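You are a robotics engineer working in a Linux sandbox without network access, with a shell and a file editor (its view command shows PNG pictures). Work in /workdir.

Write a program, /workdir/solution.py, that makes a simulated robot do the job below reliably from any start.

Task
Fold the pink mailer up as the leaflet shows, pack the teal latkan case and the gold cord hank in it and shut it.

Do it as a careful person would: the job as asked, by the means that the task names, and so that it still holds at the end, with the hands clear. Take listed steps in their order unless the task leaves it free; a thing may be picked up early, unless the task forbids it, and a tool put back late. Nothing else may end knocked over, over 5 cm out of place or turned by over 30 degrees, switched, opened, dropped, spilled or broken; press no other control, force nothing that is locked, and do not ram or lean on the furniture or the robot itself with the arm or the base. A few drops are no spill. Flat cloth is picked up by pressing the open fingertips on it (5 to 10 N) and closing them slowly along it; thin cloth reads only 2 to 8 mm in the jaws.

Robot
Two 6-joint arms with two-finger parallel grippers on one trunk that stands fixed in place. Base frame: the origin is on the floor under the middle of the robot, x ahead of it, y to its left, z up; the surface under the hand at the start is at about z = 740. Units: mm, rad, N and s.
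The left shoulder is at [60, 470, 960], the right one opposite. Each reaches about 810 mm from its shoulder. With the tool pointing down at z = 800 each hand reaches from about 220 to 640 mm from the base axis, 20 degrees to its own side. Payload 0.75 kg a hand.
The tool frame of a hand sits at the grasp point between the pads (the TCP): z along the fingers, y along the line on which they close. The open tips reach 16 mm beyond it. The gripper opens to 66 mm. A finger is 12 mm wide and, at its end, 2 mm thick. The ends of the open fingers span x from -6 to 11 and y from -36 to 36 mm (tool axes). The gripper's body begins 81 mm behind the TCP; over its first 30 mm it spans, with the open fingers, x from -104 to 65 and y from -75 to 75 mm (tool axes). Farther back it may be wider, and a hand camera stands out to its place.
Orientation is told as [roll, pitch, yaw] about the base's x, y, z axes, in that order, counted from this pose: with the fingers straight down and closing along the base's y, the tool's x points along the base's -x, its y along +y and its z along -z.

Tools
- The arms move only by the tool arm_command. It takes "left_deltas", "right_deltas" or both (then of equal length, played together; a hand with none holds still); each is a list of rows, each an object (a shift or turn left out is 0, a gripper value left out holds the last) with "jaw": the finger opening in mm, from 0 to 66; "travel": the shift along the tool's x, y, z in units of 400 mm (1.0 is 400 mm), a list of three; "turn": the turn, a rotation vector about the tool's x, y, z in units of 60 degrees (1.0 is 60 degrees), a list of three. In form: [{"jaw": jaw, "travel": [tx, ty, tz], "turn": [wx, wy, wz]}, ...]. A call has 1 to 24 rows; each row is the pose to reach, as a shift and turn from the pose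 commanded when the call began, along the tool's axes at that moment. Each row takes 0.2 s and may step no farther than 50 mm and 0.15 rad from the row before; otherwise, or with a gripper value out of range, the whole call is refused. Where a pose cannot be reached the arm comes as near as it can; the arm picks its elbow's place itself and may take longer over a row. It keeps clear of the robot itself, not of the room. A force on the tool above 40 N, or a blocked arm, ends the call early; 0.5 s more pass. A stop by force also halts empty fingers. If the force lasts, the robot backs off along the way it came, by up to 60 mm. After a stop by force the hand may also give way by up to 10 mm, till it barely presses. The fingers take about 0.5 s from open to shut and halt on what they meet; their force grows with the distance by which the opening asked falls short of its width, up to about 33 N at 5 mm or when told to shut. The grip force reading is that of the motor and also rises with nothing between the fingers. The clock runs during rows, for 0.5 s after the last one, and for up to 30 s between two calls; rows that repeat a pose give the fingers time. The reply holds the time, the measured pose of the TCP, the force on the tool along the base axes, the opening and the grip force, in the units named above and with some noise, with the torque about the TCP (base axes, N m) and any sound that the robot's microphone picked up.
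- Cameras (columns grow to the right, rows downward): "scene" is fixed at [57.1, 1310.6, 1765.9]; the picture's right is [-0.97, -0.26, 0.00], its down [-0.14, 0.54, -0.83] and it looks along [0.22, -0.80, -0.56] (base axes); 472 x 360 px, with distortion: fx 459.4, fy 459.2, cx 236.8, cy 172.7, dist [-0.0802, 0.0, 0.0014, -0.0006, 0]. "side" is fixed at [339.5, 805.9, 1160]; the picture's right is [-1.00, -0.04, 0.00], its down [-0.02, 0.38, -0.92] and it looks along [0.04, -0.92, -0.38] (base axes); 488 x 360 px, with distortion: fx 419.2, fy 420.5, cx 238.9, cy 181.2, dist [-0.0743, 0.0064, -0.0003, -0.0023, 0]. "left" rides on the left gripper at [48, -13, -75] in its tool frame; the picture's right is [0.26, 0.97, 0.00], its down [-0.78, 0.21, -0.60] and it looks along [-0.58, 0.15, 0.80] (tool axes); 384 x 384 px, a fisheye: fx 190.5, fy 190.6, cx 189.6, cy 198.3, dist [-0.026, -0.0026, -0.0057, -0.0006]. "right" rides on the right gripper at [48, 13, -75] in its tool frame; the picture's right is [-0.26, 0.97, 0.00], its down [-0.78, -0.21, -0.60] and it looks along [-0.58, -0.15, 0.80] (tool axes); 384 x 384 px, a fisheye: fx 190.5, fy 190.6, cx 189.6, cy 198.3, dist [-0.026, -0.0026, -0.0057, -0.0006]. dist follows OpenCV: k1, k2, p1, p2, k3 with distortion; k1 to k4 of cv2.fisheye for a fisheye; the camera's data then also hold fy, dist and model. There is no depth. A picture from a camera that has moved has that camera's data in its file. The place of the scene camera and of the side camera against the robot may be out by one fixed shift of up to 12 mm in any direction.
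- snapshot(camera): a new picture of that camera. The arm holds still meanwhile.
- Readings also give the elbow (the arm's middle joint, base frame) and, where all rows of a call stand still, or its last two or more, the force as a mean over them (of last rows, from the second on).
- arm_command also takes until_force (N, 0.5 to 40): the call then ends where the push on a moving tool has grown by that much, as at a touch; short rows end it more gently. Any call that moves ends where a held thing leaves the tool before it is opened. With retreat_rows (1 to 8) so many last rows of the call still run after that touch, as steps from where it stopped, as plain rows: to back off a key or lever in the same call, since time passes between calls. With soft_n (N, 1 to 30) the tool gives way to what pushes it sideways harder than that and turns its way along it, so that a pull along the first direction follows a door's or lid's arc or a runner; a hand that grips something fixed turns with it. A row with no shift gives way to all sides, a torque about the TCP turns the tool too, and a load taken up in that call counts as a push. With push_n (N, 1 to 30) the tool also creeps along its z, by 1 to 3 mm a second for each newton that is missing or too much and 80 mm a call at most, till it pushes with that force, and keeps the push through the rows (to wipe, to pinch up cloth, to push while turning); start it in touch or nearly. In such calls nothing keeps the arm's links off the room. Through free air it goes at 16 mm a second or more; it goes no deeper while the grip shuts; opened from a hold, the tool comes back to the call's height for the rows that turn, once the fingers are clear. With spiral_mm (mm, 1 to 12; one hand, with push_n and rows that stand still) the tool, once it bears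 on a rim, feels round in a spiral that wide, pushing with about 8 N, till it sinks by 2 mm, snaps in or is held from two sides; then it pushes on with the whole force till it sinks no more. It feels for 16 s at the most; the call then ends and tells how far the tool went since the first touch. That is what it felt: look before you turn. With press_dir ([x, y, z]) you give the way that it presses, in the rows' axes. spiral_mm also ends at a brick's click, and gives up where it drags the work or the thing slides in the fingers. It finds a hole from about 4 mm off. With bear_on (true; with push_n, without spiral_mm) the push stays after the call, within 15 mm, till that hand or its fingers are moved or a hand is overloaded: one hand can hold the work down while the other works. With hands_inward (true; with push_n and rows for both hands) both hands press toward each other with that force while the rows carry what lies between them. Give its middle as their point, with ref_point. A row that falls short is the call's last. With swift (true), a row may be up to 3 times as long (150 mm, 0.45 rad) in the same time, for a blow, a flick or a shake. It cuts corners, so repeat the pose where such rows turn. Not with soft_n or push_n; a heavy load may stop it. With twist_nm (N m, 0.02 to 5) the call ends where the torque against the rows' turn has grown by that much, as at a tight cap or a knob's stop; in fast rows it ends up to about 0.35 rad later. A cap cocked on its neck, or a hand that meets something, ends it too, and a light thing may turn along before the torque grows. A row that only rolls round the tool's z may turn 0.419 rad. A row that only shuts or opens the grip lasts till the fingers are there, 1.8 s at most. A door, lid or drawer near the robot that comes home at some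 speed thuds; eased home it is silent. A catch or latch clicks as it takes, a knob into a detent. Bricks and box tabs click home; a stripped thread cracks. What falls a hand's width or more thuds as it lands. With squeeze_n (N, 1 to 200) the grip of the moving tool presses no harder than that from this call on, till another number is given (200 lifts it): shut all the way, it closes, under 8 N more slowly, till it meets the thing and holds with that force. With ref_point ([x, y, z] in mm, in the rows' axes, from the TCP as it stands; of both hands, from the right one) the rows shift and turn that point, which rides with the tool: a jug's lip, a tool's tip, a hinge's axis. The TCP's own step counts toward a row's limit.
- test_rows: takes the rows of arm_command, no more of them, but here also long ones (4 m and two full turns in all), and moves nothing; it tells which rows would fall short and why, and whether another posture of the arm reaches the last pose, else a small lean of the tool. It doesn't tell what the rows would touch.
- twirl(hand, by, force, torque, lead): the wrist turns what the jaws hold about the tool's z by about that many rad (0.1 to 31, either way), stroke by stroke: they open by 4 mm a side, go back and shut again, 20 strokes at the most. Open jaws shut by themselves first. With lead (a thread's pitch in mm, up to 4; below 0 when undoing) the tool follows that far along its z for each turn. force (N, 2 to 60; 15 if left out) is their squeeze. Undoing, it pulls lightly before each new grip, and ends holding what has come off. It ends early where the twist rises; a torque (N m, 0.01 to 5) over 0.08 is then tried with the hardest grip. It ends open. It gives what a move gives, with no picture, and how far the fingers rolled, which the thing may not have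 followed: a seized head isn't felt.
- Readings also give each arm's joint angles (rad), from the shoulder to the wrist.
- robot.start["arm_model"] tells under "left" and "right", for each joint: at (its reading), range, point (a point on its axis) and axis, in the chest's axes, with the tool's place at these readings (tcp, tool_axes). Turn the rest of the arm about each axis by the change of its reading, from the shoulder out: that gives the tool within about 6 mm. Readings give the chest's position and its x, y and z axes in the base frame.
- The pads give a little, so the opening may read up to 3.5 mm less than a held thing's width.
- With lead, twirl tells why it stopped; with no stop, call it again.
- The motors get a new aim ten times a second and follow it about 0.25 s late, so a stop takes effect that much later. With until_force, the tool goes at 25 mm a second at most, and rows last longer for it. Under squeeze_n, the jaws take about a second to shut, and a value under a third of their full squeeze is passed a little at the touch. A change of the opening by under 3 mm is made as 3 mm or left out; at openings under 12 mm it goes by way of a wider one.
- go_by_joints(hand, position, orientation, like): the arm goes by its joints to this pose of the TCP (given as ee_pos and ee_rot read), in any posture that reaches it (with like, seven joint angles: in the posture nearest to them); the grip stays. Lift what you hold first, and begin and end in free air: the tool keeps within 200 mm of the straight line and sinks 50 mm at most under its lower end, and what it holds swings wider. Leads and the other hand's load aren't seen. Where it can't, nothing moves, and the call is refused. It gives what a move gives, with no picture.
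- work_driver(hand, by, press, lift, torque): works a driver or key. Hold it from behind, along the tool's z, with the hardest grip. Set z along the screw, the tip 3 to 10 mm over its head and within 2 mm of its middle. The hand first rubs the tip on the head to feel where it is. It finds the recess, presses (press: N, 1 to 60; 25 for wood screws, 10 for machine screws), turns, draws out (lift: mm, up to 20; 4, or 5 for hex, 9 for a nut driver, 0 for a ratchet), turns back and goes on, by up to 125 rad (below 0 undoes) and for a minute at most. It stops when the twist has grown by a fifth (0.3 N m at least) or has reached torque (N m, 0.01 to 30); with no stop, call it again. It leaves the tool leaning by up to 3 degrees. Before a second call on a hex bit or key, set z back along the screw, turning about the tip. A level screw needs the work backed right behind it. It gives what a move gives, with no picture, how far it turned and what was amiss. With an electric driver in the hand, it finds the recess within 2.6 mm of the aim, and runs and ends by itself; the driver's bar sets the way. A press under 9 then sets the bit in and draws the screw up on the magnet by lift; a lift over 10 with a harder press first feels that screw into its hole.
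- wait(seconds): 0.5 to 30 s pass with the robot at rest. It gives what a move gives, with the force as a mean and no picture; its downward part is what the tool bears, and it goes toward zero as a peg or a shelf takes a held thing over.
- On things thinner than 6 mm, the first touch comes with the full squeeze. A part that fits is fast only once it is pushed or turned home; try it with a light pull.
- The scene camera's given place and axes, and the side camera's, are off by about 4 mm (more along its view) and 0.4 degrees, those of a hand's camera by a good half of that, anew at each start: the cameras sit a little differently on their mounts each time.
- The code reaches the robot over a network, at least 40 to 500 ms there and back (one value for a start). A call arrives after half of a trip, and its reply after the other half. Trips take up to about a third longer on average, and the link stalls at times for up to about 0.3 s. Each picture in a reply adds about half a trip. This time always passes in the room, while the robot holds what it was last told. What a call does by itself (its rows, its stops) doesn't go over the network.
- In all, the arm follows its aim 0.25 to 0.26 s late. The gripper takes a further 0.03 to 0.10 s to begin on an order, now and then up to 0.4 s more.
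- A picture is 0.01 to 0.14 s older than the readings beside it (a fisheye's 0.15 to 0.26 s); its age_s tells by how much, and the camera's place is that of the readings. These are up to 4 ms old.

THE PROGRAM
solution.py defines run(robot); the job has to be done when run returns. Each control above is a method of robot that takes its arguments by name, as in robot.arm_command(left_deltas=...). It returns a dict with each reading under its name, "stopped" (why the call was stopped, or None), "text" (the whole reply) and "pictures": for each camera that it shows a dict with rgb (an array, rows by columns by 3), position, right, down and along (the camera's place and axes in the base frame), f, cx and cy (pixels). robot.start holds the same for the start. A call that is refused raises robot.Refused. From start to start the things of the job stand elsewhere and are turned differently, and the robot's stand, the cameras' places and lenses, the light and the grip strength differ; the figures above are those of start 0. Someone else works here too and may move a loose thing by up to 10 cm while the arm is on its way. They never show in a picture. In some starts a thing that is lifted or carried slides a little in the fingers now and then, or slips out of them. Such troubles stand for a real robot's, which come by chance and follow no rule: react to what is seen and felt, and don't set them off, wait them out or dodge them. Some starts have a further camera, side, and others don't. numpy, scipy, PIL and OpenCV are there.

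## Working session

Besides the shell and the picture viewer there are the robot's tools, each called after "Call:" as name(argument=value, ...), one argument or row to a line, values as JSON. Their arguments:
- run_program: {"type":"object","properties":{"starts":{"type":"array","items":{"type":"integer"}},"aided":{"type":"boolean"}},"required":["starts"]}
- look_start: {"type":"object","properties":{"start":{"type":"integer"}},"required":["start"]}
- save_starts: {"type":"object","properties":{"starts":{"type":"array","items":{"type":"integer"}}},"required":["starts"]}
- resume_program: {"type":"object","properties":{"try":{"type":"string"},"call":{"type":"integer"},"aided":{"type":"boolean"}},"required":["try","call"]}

Start 0 reads:
t: 0.0
left_ee_pos: [281.0, 73.4, 1051.0]
left_ee_rot: [0.014, 0.008, -0.002]
left_force: [-0.1, 0.8, -0.1]
left_moment: [-0.02, 0.01, -0.01]
left_grip_width: 65.9
left_finger_force: 0.1
left_joint angles: [1.063, 0.349, 0.0, 1.124, 0.0, 1.684, 1.061]
left_elbow: [137.0, 331.0, 1221.9]
right_ee_pos: [313.1, -166.0, 1041.4]
right_ee_rot: [-0.011, 0.005, 0.002]
right_force: [-0.2, -0.5, -0.3]
right_moment: [-0.02, 0.0, -0.01]
right_grip_width: 65.9
right_finger_force: 0.1
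right_joint angles: [0.878, 0.131, 0.0, 1.468, -0.002, 1.555, 0.874]
right_elbow: [123.0, -395.1, 1250.0]
chest position: [0.1, 0.1, 960.0]
chest axes: [[1.0, 0.0, 0.0], [0.0, 1.0, 0.0], [0.0, 0.0, 1.0]]
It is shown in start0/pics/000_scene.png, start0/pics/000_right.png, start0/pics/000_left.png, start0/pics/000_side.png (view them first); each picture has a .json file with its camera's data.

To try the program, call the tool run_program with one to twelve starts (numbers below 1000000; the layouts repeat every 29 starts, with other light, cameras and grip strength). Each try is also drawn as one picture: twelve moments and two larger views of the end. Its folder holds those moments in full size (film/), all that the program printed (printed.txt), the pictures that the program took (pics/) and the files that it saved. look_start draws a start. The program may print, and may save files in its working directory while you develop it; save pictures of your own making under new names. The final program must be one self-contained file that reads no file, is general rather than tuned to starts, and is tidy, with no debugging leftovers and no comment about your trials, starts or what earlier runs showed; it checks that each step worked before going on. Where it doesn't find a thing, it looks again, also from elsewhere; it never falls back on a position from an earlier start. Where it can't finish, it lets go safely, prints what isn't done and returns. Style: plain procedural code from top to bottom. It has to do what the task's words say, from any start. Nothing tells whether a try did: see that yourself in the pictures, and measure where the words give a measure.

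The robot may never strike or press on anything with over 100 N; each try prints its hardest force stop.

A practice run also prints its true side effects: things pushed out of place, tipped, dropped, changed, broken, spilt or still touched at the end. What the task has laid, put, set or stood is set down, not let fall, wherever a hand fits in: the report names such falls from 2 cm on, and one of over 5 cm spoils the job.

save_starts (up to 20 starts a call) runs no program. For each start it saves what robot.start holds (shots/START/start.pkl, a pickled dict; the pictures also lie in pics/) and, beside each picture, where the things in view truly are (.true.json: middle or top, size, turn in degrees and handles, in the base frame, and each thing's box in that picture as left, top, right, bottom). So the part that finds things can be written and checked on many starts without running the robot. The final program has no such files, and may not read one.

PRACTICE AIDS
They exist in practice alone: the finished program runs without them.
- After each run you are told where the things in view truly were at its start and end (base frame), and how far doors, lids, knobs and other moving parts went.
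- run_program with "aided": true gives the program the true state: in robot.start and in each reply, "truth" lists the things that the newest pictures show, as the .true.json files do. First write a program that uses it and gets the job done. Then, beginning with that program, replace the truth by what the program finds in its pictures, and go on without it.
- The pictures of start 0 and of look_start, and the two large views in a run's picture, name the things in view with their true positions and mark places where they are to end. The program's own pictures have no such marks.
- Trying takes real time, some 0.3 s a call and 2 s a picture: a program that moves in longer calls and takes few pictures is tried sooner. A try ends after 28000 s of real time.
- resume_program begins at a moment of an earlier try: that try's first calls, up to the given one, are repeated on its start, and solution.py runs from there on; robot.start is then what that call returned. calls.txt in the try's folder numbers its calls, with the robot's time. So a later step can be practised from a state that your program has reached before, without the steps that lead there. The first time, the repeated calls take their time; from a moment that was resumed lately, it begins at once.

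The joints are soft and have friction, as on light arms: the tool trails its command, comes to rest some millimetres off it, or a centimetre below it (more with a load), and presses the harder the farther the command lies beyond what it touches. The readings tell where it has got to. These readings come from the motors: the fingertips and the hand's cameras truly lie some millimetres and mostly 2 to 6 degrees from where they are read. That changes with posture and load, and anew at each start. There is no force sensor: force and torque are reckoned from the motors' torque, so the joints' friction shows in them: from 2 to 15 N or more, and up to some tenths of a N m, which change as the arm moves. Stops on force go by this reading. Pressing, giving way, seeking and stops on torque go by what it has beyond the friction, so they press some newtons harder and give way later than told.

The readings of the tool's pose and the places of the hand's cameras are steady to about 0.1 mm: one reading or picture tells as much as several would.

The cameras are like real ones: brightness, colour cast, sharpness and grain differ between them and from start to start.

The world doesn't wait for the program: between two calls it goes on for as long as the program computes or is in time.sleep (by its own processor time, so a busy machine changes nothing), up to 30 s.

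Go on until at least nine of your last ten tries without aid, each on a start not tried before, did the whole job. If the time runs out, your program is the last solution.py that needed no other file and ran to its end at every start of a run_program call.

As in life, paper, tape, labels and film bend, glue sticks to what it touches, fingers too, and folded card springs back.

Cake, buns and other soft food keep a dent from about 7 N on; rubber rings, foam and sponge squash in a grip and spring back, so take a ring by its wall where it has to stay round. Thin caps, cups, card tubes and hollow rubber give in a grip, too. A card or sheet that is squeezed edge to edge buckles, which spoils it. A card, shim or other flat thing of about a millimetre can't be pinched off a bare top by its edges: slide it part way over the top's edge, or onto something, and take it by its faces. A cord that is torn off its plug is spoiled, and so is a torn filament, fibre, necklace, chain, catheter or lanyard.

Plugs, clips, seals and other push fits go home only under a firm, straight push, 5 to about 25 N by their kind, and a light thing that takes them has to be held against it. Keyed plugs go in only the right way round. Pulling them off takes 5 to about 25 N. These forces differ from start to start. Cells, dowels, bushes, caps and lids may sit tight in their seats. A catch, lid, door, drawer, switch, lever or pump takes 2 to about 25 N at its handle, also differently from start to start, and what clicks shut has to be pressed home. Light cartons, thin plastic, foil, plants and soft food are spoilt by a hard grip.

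```bash
cd /workdir; ls -laR . | head -60; cat start0/pics/*.json | head -150; nproc; free -g; python3 -c "import numpy, scipy, cv2, PIL, sys; print(sys.version, numpy.__version__, scipy.__version__, cv2.__version__)"
```

```text
.:
total 16
drwxr-xr-x  4 agent agent 4096 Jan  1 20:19 .
drwxr-xr-x 22 root  root  4096 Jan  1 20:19 ..
drwxr-xr-x  2 agent agent 4096 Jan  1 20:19 pics
drwxr-xr-x  3 agent agent 4096 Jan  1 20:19 start0

./pics:
total 8
drwxr-xr-x 2 agent agent 4096 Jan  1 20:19 .
drwxr-xr-x 4 agent agent 4096 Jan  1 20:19 ..

./start0:
total 12
drwxr-xr-x 3 agent agent 4096 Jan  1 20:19 .
drwxr-xr-x 4 agent agent 4096 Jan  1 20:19 ..
drwxr-xr-x 2 agent agent 4096 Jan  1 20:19 pics

./start0/pics:
total 928
drwxr-xr-x 2 agent agent   4096 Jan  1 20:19 .
drwxr-xr-x 3 agent agent   4096 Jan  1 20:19 ..
-rw-r--r-- 1 agent agent    272 Jan  1  1970 000_left.json
-rw-r--r-- 1 agent agent 200512 Jan  1  1970 000_left.png
-rw-r--r-- 1 agent agent    274 Jan  1  1970 000_right.json
-rw-r--r-- 1 agent agent 236058 Jan  1  1970 000_right.png
-rw-r--r-- 1 agent agent    273 Jan  1  1970 000_scene.json
-rw-r--r-- 1 agent agent 238328 Jan  1  1970 000_scene.png
-rw-r--r-- 1 agent agent    277 Jan  1  1970 000_side.json
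-rw-r--r-- 1 agent agent 245649 Jan  1  1970 000_side.png
{"position": [234.0, 58.8, 1126.3], "right": [-0.2563, 0.9665, 0.0159], "down": [0.7789, 0.1968, 0.5955], "along": [0.5723, 0.165, -0.8032], "f": 190.5, "cx": 189.6, "cy": 198.3, "fy": 190.6, "dist": [-0.026, -0.0026, -0.0057, -0.0006], "model": "fisheye", "age_s": 0.223}{"position": [265.4, -152.2, 1115.4], "right": [0.2529, 0.9675, -0.01], "down": [0.7794, -0.1975, 0.5946], "along": [0.5733, -0.1581, -0.804], "f": 190.5, "cx": 189.6, "cy": 198.3, "fy": 190.6, "dist": [-0.026, -0.0026, -0.0057, -0.0006], "model": "fisheye", "age_s": 0.177}{"position": [57.1, 1310.6, 1765.9], "right": [-0.9657, -0.2595, 0.0], "down": [-0.1446, 0.5382, -0.8303], "along": [0.2155, -0.8018, -0.5573], "f": 459.4, "cx": 236.8, "cy": 172.7, "fy": 459.2, "dist": [-0.0802, 0.0, 0.0014, -0.0006, 0], "model": "radial", "age_s": 0.092}{"position": [339.5, 805.9, 1160.0], "right": [-0.9992, -0.0398, 0.0], "down": [-0.0152, 0.3809, -0.9245], "along": [0.0368, -0.9238, -0.3812], "f": 419.2, "cx": 238.9, "cy": 181.2, "fy": 420.5, "dist": [-0.0743, 0.0064, -0.0003, -0.0023, 0], "model": "radial", "age_s": 0.115}2
               total        used        free      shared  buff/cache   available
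Mem:               3           0           3           0           0           3
Swap:              0           0           0
3.13.15 (main, Aug  5 2026, 12:25:43) [GCC 15.3.0] 2.3.5 1.16.1 4.12.0
```

View /workdir/start0/pics/000_scene.png

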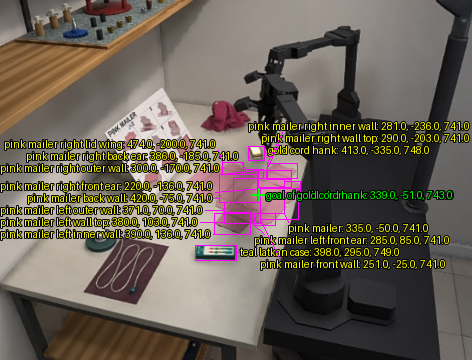

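View /workdir/start0/pics/000_side.png

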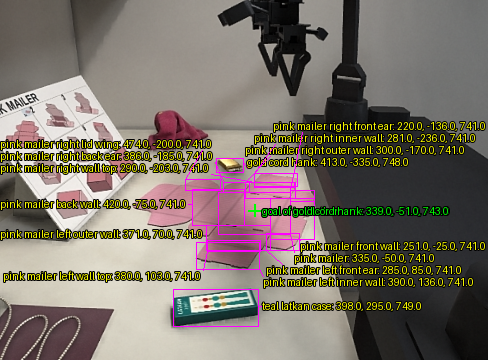

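View /workdir/start0/pics/000_left.png

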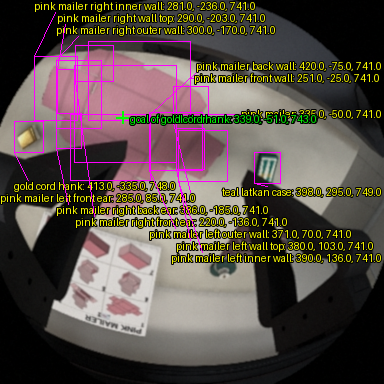

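View /workdir/start0/pics/000_right.png

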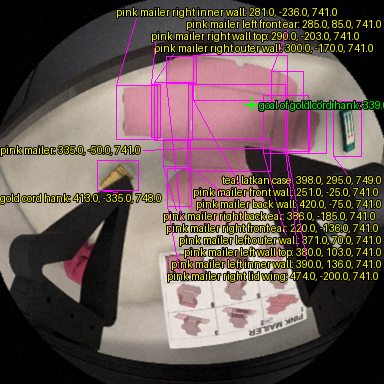

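Call:
save_starts(
  starts=[0,1,2,3,4,5,6,7,8,9,10,11,12,13,14,15,16,17,18,19],
)

```text
shots/0: start.pkl, pics/000_scene.true.json, pics/000_right.true.json, pics/000_left.true.json, pics/000_side.true.json
shots/1: start.pkl, pics/000_scene.true.json, pics/000_right.true.json, pics/000_left.true.json, pics/000_side.true.json
shots/2: start.pkl, pics/000_scene.true.json, pics/000_right.true.json, pics/000_left.true.json, pics/000_side.true.json
shots/3: start.pkl, pics/000_scene.true.json, pics/000_right.true.json, pics/000_left.true.json, pics/000_side.true.json
shots/4: start.pkl, pics/000_scene.true.json, pics/000_right.true.json, pics/000_left.true.json, pics/000_side.true.json
shots/5: start.pkl, pics/000_scene.true.json, pics/000_right.true.json, pics/000_left.true.json, pics/000_side.true.json
shots/6: start.pkl, pics/000_scene.true.json, pics/000_right.true.json, pics/000_left.true.json, pics/000_side.true.json
shots/7: start.pkl, pics/000_scene.true.json, pics/000_right.true.json, pics/000_left.true.json, pics/000_side.true.json
shots/8: start.pkl, pics/000_scene.true.json, pics/000_right.true.json, pics/000_left.true.json, pics/000_side.true.json
shots/9: start.pkl, pics/000_scene.true.json, pics/000_right.true.json, pics/000_left.true.json, pics/000_side.true.json
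shots/10: start.pkl, pics/000_scene.true.json, pics/000_right.true.json, pics/000_left.true.json, pics/000_side.true.json
shots/11: start.pkl, pics/000_scene.true.json, pics/000_right.true.json, pics/000_left.true.json, pics/000_side.true.json
shots/12: start.pkl, pics/000_scene.true.json, pics/000_right.true.json, pics/000_left.true.json, pics/000_side.true.json
shots/13: start.pkl, pics/000_scene.true.json, pics/000_right.true.json, pics/000_left.true.json, pics/000_side.true.json
shots/14: start.pkl, pics/000_scene.true.json, pics/000_right.true.json, pics/000_left.true.json, pics/000_side.true.json
shots/15: start.pkl, pics/000_scene.true.json, pics/000_right.true.json, pics/000_left.true.json, pics/000_side.true.json
shots/16: start.pkl, pics/000_scene.true.json, pics/000_right.true.json, pics/000_left.true.json, pics/000_side.true.json
shots/17: start.pkl, pics/000_scene.true.json, pics/000_right.true.json, pics/000_left.true.json, pics/000_side.true.json
shots/18: start.pkl, pics/000_scene.true.json, pics/000_right.true.json, pics/000_left.true.json, pics/000_side.true.json
shots/19: start.pkl, pics/000_scene.true.json, pics/000_right.true.json, pics/000_left.true.json, pics/000_side.true.json
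```

Call:
save_starts(
  starts=[20,21,22,23,24,25,26,27,28],
)

```text
shots/20: start.pkl, pics/000_scene.true.json, pics/000_right.true.json, pics/000_left.true.json, pics/000_side.true.json
shots/21: start.pkl, pics/000_scene.true.json, pics/000_right.true.json, pics/000_left.true.json, pics/000_side.true.json
shots/22: start.pkl, pics/000_scene.true.json, pics/000_right.true.json, pics/000_left.true.json, pics/000_side.true.json
shots/23: start.pkl, pics/000_scene.true.json, pics/000_right.true.json, pics/000_left.true.json, pics/000_side.true.json
shots/24: start.pkl, pics/000_scene.true.json, pics/000_right.true.json, pics/000_left.true.json, pics/000_side.true.json
shots/25: start.pkl, pics/000_scene.true.json, pics/000_right.true.json, pics/000_left.true.json, pics/000_side.true.json
shots/26: start.pkl, pics/000_scene.true.json, pics/000_right.true.json, pics/000_left.true.json, pics/000_side.true.json
shots/27: start.pkl, pics/000_scene.true.json, pics/000_right.true.json, pics/000_left.true.json, pics/000_side.true.json
shots/28: start.pkl, pics/000_scene.true.json, pics/000_right.true.json, pics/000_left.true.json, pics/000_side.true.json
```

```bash
cd /workdir; ls -R shots/0; cat shots/0/pics/000_scene.true.json; echo; python3 -c "
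import pickle
d=pickle.load(open('shots/0/start.pkl','rb'))
for k,v in d.items():
    if k=='pictures':
        for c,p in v.items(): print(c,{a:(b if a!='rgb' else b.shape) for a,b in p.items()})
    else: print(k,':',v)
"
```

```text
shots/0:
pics
start.pkl

shots/0/pics:
000_left.json
000_left.png
000_left.true.json
000_right.json
000_right.png
000_right.true.json
000_scene.json
000_scene.png
000_scene.true.json
000_side.json
000_side.png
000_side.true.json
{"time_s": 0.0, "things": [{"name": "pink mailer", "centre": [335.0, -50.0, 741.0], "size": [186.0, 113.0, 3.0], "yaw": -106.0, "tilt": 0, "foot_top_z": [740.0, 743.0], "box": [233, 178, 284, 213]}, {"name": "teal latkan case", "centre": [398.0, 295.0, 749.0], "size": [46.0, 125.0, 18.0], "yaw": -76.0, "tilt": 0, "foot_top_z": [740.0, 758.0], "box": [195, 245, 236, 260]}, {"name": "pink mailer inside", "top": [339.0, -51.0, 743.0], "size": [142.0, 86.0], "yaw": -106.0}, {"name": "gold cord hank", "centre": [413.0, -335.0, 748.0], "size": [46.0, 100.0, 15.0], "yaw": -154.0, "tilt": 0, "foot_top_z": [740.0, 755.0], "box": [248, 146, 264, 160]}, {"name": "pink mailer right outer wall", "centre": [300.0, -170.0, 741.0], "moves": "turns", "axis": [-0.96, 0.28, 0.0], "pivot": [309.0, -140.0, 741.0], "now": -0.0, "shut_open": [90.0, 0.0], "box": [258, 170, 291, 187]}, {"name": "pink mailer right wall top", "centre": [290.0, -203.0, 741.0], "moves": "turns", "axis": [-0.96, 0.28, 0.0], "pivot": [291.0, -200.0, 741.0], "now": 0.0, "shut_open": [90.0, 0.0], "box": [266, 170, 291, 179]}, {"name": "pink mailer left front ear", "centre": [285.0, 85.0, 741.0], "handles": [[294.0, 102.0, 741.0]], "moves": "turns", "axis": [0.96, -0.28, 0.0], "pivot": [276.0, 61.0, 741.0], "now": -0.0, "shut_open": [90.0, 0.0], "box": [254, 213,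 275, 225]}, {"name": "pink mailer right inner wall", "centre": [281.0, -236.0, 741.0], "handles": [[274.0, -259.0, 741.0]], "moves": "turns", "axis": [-0.96, 0.28, 0.0], "pivot": [290.0, -207.0, 741.0], "now": 0.0, "shut_open": [90.0, 0.0], "box": [267, 163, 297, 178]}, {"name": "pink mailer right back ear", "centre": [386.0, -185.0, 741.0], "handles": [[377.0, -202.0, 741.0]], "moves": "turns", "axis": [-0.96, 0.28, 0.0], "pivot": [395.0, -161.0, 741.0], "now": 0.0, "shut_open": [90.0, 0.0], "box": [245, 169, 263, 178]}, {"name": "pink mailer right front ear", "centre": [220.0, -136.0, 741.0], "handles": [[218.0, -156.0, 741.0]], "moves": "turns", "axis": [-0.96, 0.28, 0.0], "pivot": [225.0, -111.0, 741.0], "now": -0.0, "shut_open": [90.0, 0.0], "box": [284, 181, 300, 192]}, {"name": "pink mailer left outer wall", "centre": [371.0, 70.0, 741.0], "moves": "turns", "axis": [0.96, -0.28, 0.0], "pivot": [362.0, 39.0, 741.0], "now": -0.0, "shut_open": [90.0, 0.0], "box": [224, 202, 260, 223]}, {"name": "pink mailer front wall", "centre": [251.0, -25.0, 741.0], "moves": "turns", "axis": [0.28, 0.96, 0.0], "pivot": [281.0, -34.0, 741.0], "now": 0.0, "shut_open": [90.0, 0.0], "box": [260, 188, 298, 219]}, {"name": "pink mailer left wall top", "centre": [380.0, 103.0, 741.0], "moves": "turns", "axis": [0.96, -0.28, 0.0], "pivot": [379.0, 100.0, 741.0], "now": 0.0, "shut_open": [90.0, 0.0], "box": [224, 212, 251, 223]}, {"name": "pink mailer left inner wall", "centre": [390.0, 136.0, 741.0], "handles": [[397.0, 159.0, 741.0]], "moves": "turns", "axis": [0.96, -0.28, 0.0], "pivot": [381.0, 106.0, 741.0], "now": 0.0, "shut_open": [90.0, 0.0], "box": [214, 213, 250, 234]}, {"name": "pink mailer back wall", "centre": [420.0, -75.0, 741.0], "moves": "turns", "axis": [-0.28, -0.96, 0.0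], "pivot": [390.0, -66.0, 741.0], "now": -0.0, "shut_open": [90.0, 0.0], "box": [219, 174, 257, 202]}, {"name": "pink mailer right lid wing", "centre": [474.0, -200.0, 741.0], "handles": [[478.0, -225.0, 741.0]], "moves": "turns", "axis": [-0.96, 0.28, 0.0], "pivot": [478.0, -177.0, 741.0], "now": 0.0, "shut_open": [90.0, 0.0], "box": [222, 162, 243, 174]}]}
stopped : None
text : t: 0.0
left_ee_pos: [281.0, 73.4, 1051.0]
left_ee_rot: [0.014, 0.008, -0.002]
left_force: [-0.1, 0.8, -0.1]
left_moment: [-0.02, 0.01, -0.01]
left_grip_width: 65.9
left_finger_force: 0.1
left_joint angles: [1.063, 0.349, 0.0, 1.124, 0.0, 1.684, 1.061]
left_elbow: [137.0, 331.0, 1221.9]
right_ee_pos: [313.1, -166.0, 1041.4]
right_ee_rot: [-0.011, 0.005, 0.002]
right_force: [-0.2, -0.5, -0.3]
right_moment: [-0.02, 0.0, -0.01]
right_grip_width: 65.9
right_finger_force: 0.1
right_joint angles: [0.878, 0.131, 0.0, 1.468, -0.002, 1.555, 0.874]
right_elbow: [123.0, -395.1, 1250.0]
chest position: [0.1, 0.1, 960.0]
chest axes: [[1.0, 0.0, 0.0], [0.0, 1.0, 0.0], [0.0, 0.0, 1.0]]
t : 0.0
left_ee_pos : [281.0, 73.4, 1051.0]
left_ee_rot : [0.014, 0.008, -0.002]
left_force : [-0.1, 0.8, -0.1]
left_moment : [-0.02, 0.01, -0.01]
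left_grip_width : 65.9
left_finger_force : 0.1
left_joint angles : [1.063, 0.349, 0.0, 1.124, 0.0, 1.684, 1.061]
left_elbow : [137.0, 331.0, 1221.9]
right_ee_pos : [313.1, -166.0, 1041.4]
right_ee_rot : [-0.011, 0.005, 0.002]
right_force : [-0.2, -0.5, -0.3]
right_moment : [-0.02, 0.0, -0.01]
right_grip_width : 65.9
right_finger_force : 0.1
right_joint angles : [0.878, 0.131, 0.0, 1.468, -0.002, 1.555, 0.874]
right_elbow : [123.0, -395.1, 1250.0]
chest position : [0.1, 0.1, 960.0]
chest axes : [[1.0, 0.0, 0.0], [0.0, 1.0, 0.0], [0.0, 0.0, 1.0]]
scene {'position': array([  57.1, 1310.6, 1765.9]), 'right': array([-0.9657, -0.2595,  0.    ]), 'down': array([-0.1446,  0.5382, -0.8303]), 'along': array([ 0.2155, -0.8018, -0.5573]), 'f': 459.4, 'cx': 236.8, 'cy': 172.7, 'fy': 459.2, 'dist': array([-0.0802,  0.    ,  0.0014, -0.0006,  0.    ]), 'model': 'radial', 'age_s': 0.092, 'rgb': (360, 472, 3)}
right {'position': array([ 265.4, -152.2, 1115.4]), 'right': array([ 0.2529,  0.9675, -0.01  ]), 'down': array([ 0.7794, -0.1975,  0.5946]), 'along': array([ 0.5733, -0.1581, -0.804 ]), 'f': 190.5, 'cx': 189.6, 'cy': 198.3, 'fy': 190.6, 'dist': array([-0.026 , -0.0026, -0.0057, -0.0006]), 'model': 'fisheye', 'age_s': 0.177, 'rgb': (384, 384, 3)}
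left {'position': array([ 234. ,   58.8, 1126.3]), 'right': array([-0.2563,  0.9665,  0.0159]), 'down': array([0.7789, 0.1968, 0.5955]), 'along': array([ 0.5723,  0.165 , -0.8032]), 'f': 190.5, 'cx': 189.6, 'cy': 198.3, 'fy': 190.6, 'dist': array([-0.026 , -0.0026, -0.0057, -0.0006]), 'model': 'fisheye', 'age_s': 0.223, 'rgb': (384, 384, 3)}
side {'position': array([ 339.5,  805.9, 1160. ]), 'right': array([-0.9992, -0.0398,  0.    ]), 'down': array([-0.0152,  0.3809, -0.9245]), 'along': array([ 0.0368, -0.9238, -0.3812]), 'f': 419.2, 'cx': 238.9, 'cy': 181.2, 'fy': 420.5, 'dist': array([-0.0743,  0.0064, -0.0003, -0.0023,  0.    ]), 'model': 'radial', 'age_s': 0.115, 'rgb': (360, 488, 3)}
arm_model : {'left': {'at': [1.06308, 0.34907, 0.0, 1.12434, 0.0, 1.68337, 1.06116], 'range': [[-3.05433, 3.05433], [-1.81514, 1.22173], [0.0, 0.0], [0.03491, 3.10669], [-3.05433, 3.05433], [-1.8326, 2.19911], [-3.05433, 3.05433]], 'point': [[60.0, 470.0, -48.1], [60.0, 470.0, 0.0], [60.0, 470.0, 0.0], [137.1, 331.4, 261.5], [233.9, 157.5, 281.0], [282.3, 70.5, 290.7], [281.5, 71.9, 186.0]], 'axis': [[0.0, 0.0, -1.0], [0.8738, 0.4862, 0.0], [0.0, 0.0, 0.0], [0.8738, 0.4862, 0.0], [-0.4839, 0.8697, -0.0972], [0.8738, 0.4862, 0.0001], [0.0074, -0.0134, 0.9999]], 'slides': [False, False, False, False, False, False, False], 'tcp': [280.9, 73.2, 91.0], 'tool_axes': [[-1.0, 0.0011, 0.0066], [0.0012, 0.9999, 0.0133], [-0.0066, 0.0134, -0.9999]]}, 'right': {'at': [0.87738, 0.13073, 0.0, 1.46869, -0.00157, 1.55456, 0.87476], 'range': [[-3.05433, 3.05433], [-1.81514, 1.22173], [0.0, 0.0], [0.03491, 3.10669], [-3.05433, 3.05433], [-1.8326, 2.19911], [-3.05433, 3.05433]], 'point': [[60.0, -470.0, -48.0], [60.0, -470.0, 0.0], [60.0, -470.0, 0.0], [122.7, -394.5, 289.7], [250.5, -240.8, 284.0], [314.4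, -163.9, 281.1], [313.7, -165.0, 176.4]], 'axis': [[0.0, 0.0, 1.0], [-0.769, 0.6392, 0.0], [0.0, 0.0, 0.0], [-0.769, 0.6392, 0.0], [0.639, 0.7687, -0.0286], [-0.769, 0.6392, -0.0015], [-0.0067, -0.0104, -0.9999]], 'slides': [False, False, False, False, False, False, False], 'tcp': [313.2, -166.0, 81.4], 'tool_axes': [[-1.0, -0.0017, 0.006], [-0.0018, 0.9999, -0.0104], [-0.0059, -0.0104, -0.9999]]}}
```

```bash
cd /workdir; mkdir -p v; cat > util.py <<'E'
import pickle, json, numpy as np, cv2, glob, os
from PIL import Image
def load(s): return pickle.load(open(f'/workdir/shots/{s}/start.pkl','rb'))
def truth(s):
    T={}
    for f in glob.glob(f'/workdir/shots/{s}/pics/*.true.json'):
        for t in json.load(open(f))['things']: T[t['name']]=t
    return T
def up(img,k): return cv2.resize(img,None,fx=k,fy=k,interpolation=cv2.INTER_CUBIC)
def save(n,img): Image.fromarray(img).save(n)
E
python3 -c "
from util import *
d=load(0)
for c,p in d['pictures'].items(): save(f'v/s0_{c}.png',up(p['rgb'],3))
for s in range(29):
    T=truth(s); d=load(s)
    m=T['pink mailer']
    print(s,list(d['pictures']),m['centre'],m['size'],m['yaw'],'| case',T['teal latkan case']['centre'] if 'teal latkan case' in T else [n for n in T if 'mailer' not in n], [ (n,T[n]['centre'],T[n]['size'],T[n]['yaw']) for n in T if 'mailer' not in n])
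"

```

```text
0 ['scene', 'right', 'left', 'side'] [335.0, -50.0, 741.0] [186.0, 113.0, 3.0] -106.0 | case [398.0, 295.0, 749.0] [('teal latkan case', [398.0, 295.0, 749.0], [46.0, 125.0, 18.0], -76.0), ('gold cord hank', [413.0, -335.0, 748.0], [46.0, 100.0, 15.0], -154.0)]
1 ['scene', 'right', 'left', 'side'] [261.0, 30.0, 741.0] [186.0, 113.0, 3.0] -114.0 | case [414.0, 368.0, 749.0] [('teal latkan case', [414.0, 368.0, 749.0], [46.0, 125.0, 18.0], 99.0), ('gold cord hank', [330.0, -253.0, 748.0], [46.0, 100.0, 15.0], -67.0)]Traceback (most recent call last):
  File "<string>", line 8, in <module>
    print(s,list(d['pictures']),m['centre'],m['size'],m['yaw'],'| case',T['teal latkan case']['centre'] if 'teal latkan case' in T else [n for n in T if 'mailer' not in n], [ (n,T[n]['centre'],T[n]['size'],T[n]['yaw']) for n in T if 'mailer' not in n])
                                                                                                                                                                                                 ~~~~^^^^^^^^
KeyError: 'size'
```

```bash
cd /workdir; python3 -c "
from util import *
for s in range(29):
    T=truth(s); d=load(s)
    m=T.get('pink mailer')
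    print(s,len(d['pictures']),m and (m['centre'],m['size'],m['yaw']),[ (n[:9],T[n].get('centre'),T[n].get('size'),T[n].get('yaw')) for n in sorted(T) if 'mailer' not in n])
"

```

```text
0 4 ([335.0, -50.0, 741.0], [186.0, 113.0, 3.0], -106.0) [('gold cord', [413.0, -335.0, 748.0], [46.0, 100.0, 15.0], -154.0), ('teal latk', [398.0, 295.0, 749.0], [46.0, 125.0, 18.0], -76.0)]
1 4 ([261.0, 30.0, 741.0], [186.0, 113.0, 3.0], -114.0) [('gold cord', [330.0, -253.0, 748.0], [46.0, 100.0, 15.0], -67.0), ('teal latk', [414.0, 368.0, 749.0], [46.0, 125.0, 18.0], 99.0)]
2 4 ([277.0, -65.0, 741.0], [186.0, 113.0, 3.0], -115.0) [('gold cord', [355.0, -385.0, 748.0], [46.0, 100.0, 15.0], 179.0), ('pink kurt', [574.0, -623.0, 772.0], None, None), ('teal latk', [296.0, 221.0, 749.0], [46.0, 125.0, 18.0], -13.0)]
3 4 ([346.0, -70.0, 741.0], [186.0, 113.0, 3.0], -112.0) [('gold cord', [282.0, -408.0, 748.0], [46.0, 100.0, 15.0], 111.0), ('teal latk', [324.0, 218.0, 749.0], [46.0, 125.0, 18.0], 84.0)]
4 4 ([328.0, 99.0, 741.0], [186.0, 113.0, 3.0], -129.0) [('gold cord', [342.0, -243.0, 748.0], [46.0, 100.0, 15.0], -75.0), ('teal latk', [436.0, 383.0, 749.0], [46.0, 125.0, 18.0], 130.0)]
5 4 ([389.0, -73.0, 741.0], [186.0, 113.0, 3.0], -121.0) [('gold cord', [448.0, -388.0, 748.0], [46.0, 100.0, 15.0], 42.0), ('teal latk', [433.0, 301.0, 749.0], [46.0, 125.0, 18.0], -83.0)]
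6 4 ([325.0, -1.0, 741.0], [186.0, 113.0, 3.0], -60.0) [('gold cord', [389.0, -270.0, 748.0], [46.0, 100.0, 15.0], -93.0), ('teal latk', [412.0, 377.0, 749.0], [46.0, 125.0, 18.0], 67.0)]
7 4 ([373.0, -51.0, 741.0], [186.0, 113.0, 3.0], -123.0) [('gold cord', [385.0, -329.0, 748.0], [46.0, 100.0, 15.0], 133.0), ('teal latk', [413.0, 327.0, 749.0], [46.0, 125.0, 18.0], -144.0)]
8 4 ([328.0, 90.0, 741.0], [186.0, 113.0, 3.0], -57.0) [('gold cord', [302.0, -224.0, 748.0], [46.0, 100.0, 15.0], -73.0), ('teal latk', [362.0, 410.0, 749.0], [46.0, 125.0, 18.0], -111.0)]
9 4 ([275.0, -134.0, 741.0], [186.0, 113.0, 3.0], -57.0) [('gold cord', [384.0, -430.0, 748.0], [46.0, 100.0, 15.0], 67.0), ('teal latk', [349.0, 225.0, 749.0], [46.0, 125.0, 18.0], -34.0)]
10 4 ([270.0, -23.0, 741.0], [186.0, 113.0, 3.0], -92.0) [('gold cord', [378.0, -316.0, 748.0], [46.0, 100.0, 15.0], 30.0), ('teal latk', [337.0, 325.0, 749.0], [46.0, 125.0, 18.0], 169.0)]
11 4 ([287.0, 41.0, 741.0], [186.0, 113.0, 3.0], -88.0) [('gold cord', [341.0, -275.0, 748.0], [46.0, 100.0, 15.0], -18.0), ('teal latk', [408.0, 374.0, 749.0], [46.0, 125.0, 18.0], 36.0)]
12 4 ([314.0, 60.0, 741.0], [186.0, 113.0, 3.0], -117.0) [('gold cord', [316.0, -248.0, 748.0], [46.0, 100.0, 15.0], -1.0), ('teal latk', [462.0, 350.0, 749.0], [46.0, 125.0, 18.0], -136.0)]
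13 4 ([352.0, -102.0, 741.0], [186.0, 113.0, 3.0], -102.0) [('gold cord', [471.0, -379.0, 748.0], [46.0, 100.0, 15.0], -146.0), ('teal latk', [366.0, 259.0, 749.0], [46.0, 125.0, 18.0], -62.0)]
14 4 ([302.0, -70.0, 741.0], [186.0, 113.0, 3.0], -96.0) [('gold cord', [397.0, -319.0, 748.0], [46.0, 100.0, 15.0], -29.0), ('teal latk', [307.0, 358.0, 749.0], [46.0, 125.0, 18.0], 13.0)]
15 4 ([320.0, 80.0, 741.0], [186.0, 113.0, 3.0], -56.0) [('gold cord', [367.0, -217.0, 748.0], [46.0, 100.0, 15.0], -139.0), ('teal latk', [457.0, 372.0, 749.0], [46.0, 125.0, 18.0], 115.0)]
16 4 ([287.0, -75.0, 741.0], [186.0, 113.0, 3.0], -99.0) [('gold cord', [412.0, -373.0, 748.0], [46.0, 100.0, 15.0], -107.0), ('teal latk', [354.0, 254.0, 749.0], [46.0, 125.0, 18.0], -2.0)]
17 4 ([335.0, -53.0, 741.0], [186.0, 113.0, 3.0], -71.0) [('gold cord', [319.0, -356.0, 748.0], [46.0, 100.0, 15.0], 108.0), ('teal latk', [448.0, 294.0, 749.0], [46.0, 125.0, 18.0], 180.0)]
18 4 ([314.0, 49.0, 741.0], [186.0, 113.0, 3.0], -91.0) [('gold cord', [410.0, -287.0, 748.0], [46.0, 100.0, 15.0], -156.0), ('teal latk', [396.0, 345.0, 749.0], [46.0, 125.0, 18.0], 25.0)]
19 4 ([371.0, 12.0, 741.0], [186.0, 113.0, 3.0], -60.0) [('gold cord', [398.0, -280.0, 748.0], [46.0, 100.0, 15.0], -14.0), ('teal latk', [480.0, 314.0, 749.0], [46.0, 125.0, 18.0], 97.0)]
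20 4 ([306.0, 85.0, 741.0], [186.0, 113.0, 3.0], -76.0) [('gold cord', [324.0, -224.0, 748.0], [46.0, 100.0, 15.0], 1.0), ('teal latk', [422.0, 377.0, 749.0], [46.0, 125.0, 18.0], -52.0)]
21 4 ([292.0, -138.0, 741.0], [186.0, 113.0, 3.0], -67.0) [('gold cord', [421.0, -425.0, 748.0], [46.0, 100.0, 15.0], -1.0), ('teal latk', [387.0, 219.0, 749.0], [46.0, 125.0, 18.0], 153.0)]
22 4 ([297.0, 32.0, 741.0], [186.0, 113.0, 3.0], -96.0) [('gold cord', [357.0, -264.0, 748.0], [46.0, 100.0, 15.0], -17.0), ('teal latk', [380.0, 342.0, 749.0], [46.0, 125.0, 18.0], -172.0)]
23 4 ([366.0, 116.0, 741.0], [186.0, 113.0, 3.0], -120.0) [('gold cord', [424.0, -248.0, 748.0], [46.0, 100.0, 15.0], 86.0), ('teal latk', [484.0, 354.0, 749.0], [46.0, 125.0, 18.0], -120.0)]
24 4 ([275.0, 43.0, 741.0], [186.0, 113.0, 3.0], -117.0) [('gold cord', [350.0, -296.0, 748.0], [46.0, 100.0, 15.0], -29.0), ('teal latk', [350.0, 356.0, 749.0], [46.0, 125.0, 18.0], -13.0)]
25 4 ([329.0, 100.0, 741.0], [186.0, 113.0, 3.0], -87.0) [('gold cord', [455.0, -232.0, 748.0], [46.0, 100.0, 15.0], 2.0), ('teal latk', [400.0, 363.0, 749.0], [46.0, 125.0, 18.0], 73.0)]
26 4 ([346.0, -18.0, 741.0], [186.0, 113.0, 3.0], -59.0) [('gold cord', [346.0, -336.0, 748.0], [46.0, 100.0, 15.0], -45.0), ('teal latk', [316.0, 301.0, 749.0], [46.0, 125.0, 18.0], -123.0)]
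27 4 ([380.0, -84.0, 741.0], [186.0, 113.0, 3.0], -116.0) [('gold cord', [360.0, -389.0, 748.0], [46.0, 100.0, 15.0], 15.0), ('teal latk', [398.0, 293.0, 749.0], [46.0, 125.0, 18.0], -125.0)]
28 4 ([317.0, -65.0, 741.0], [186.0, 113.0, 3.0], -78.0) [('gold cord', [373.0, -373.0, 748.0], [46.0, 100.0, 15.0], 100.0), ('teal latk', [343.0, 249.0, 749.0], [46.0, 125.0, 18.0], -97.0)]
```

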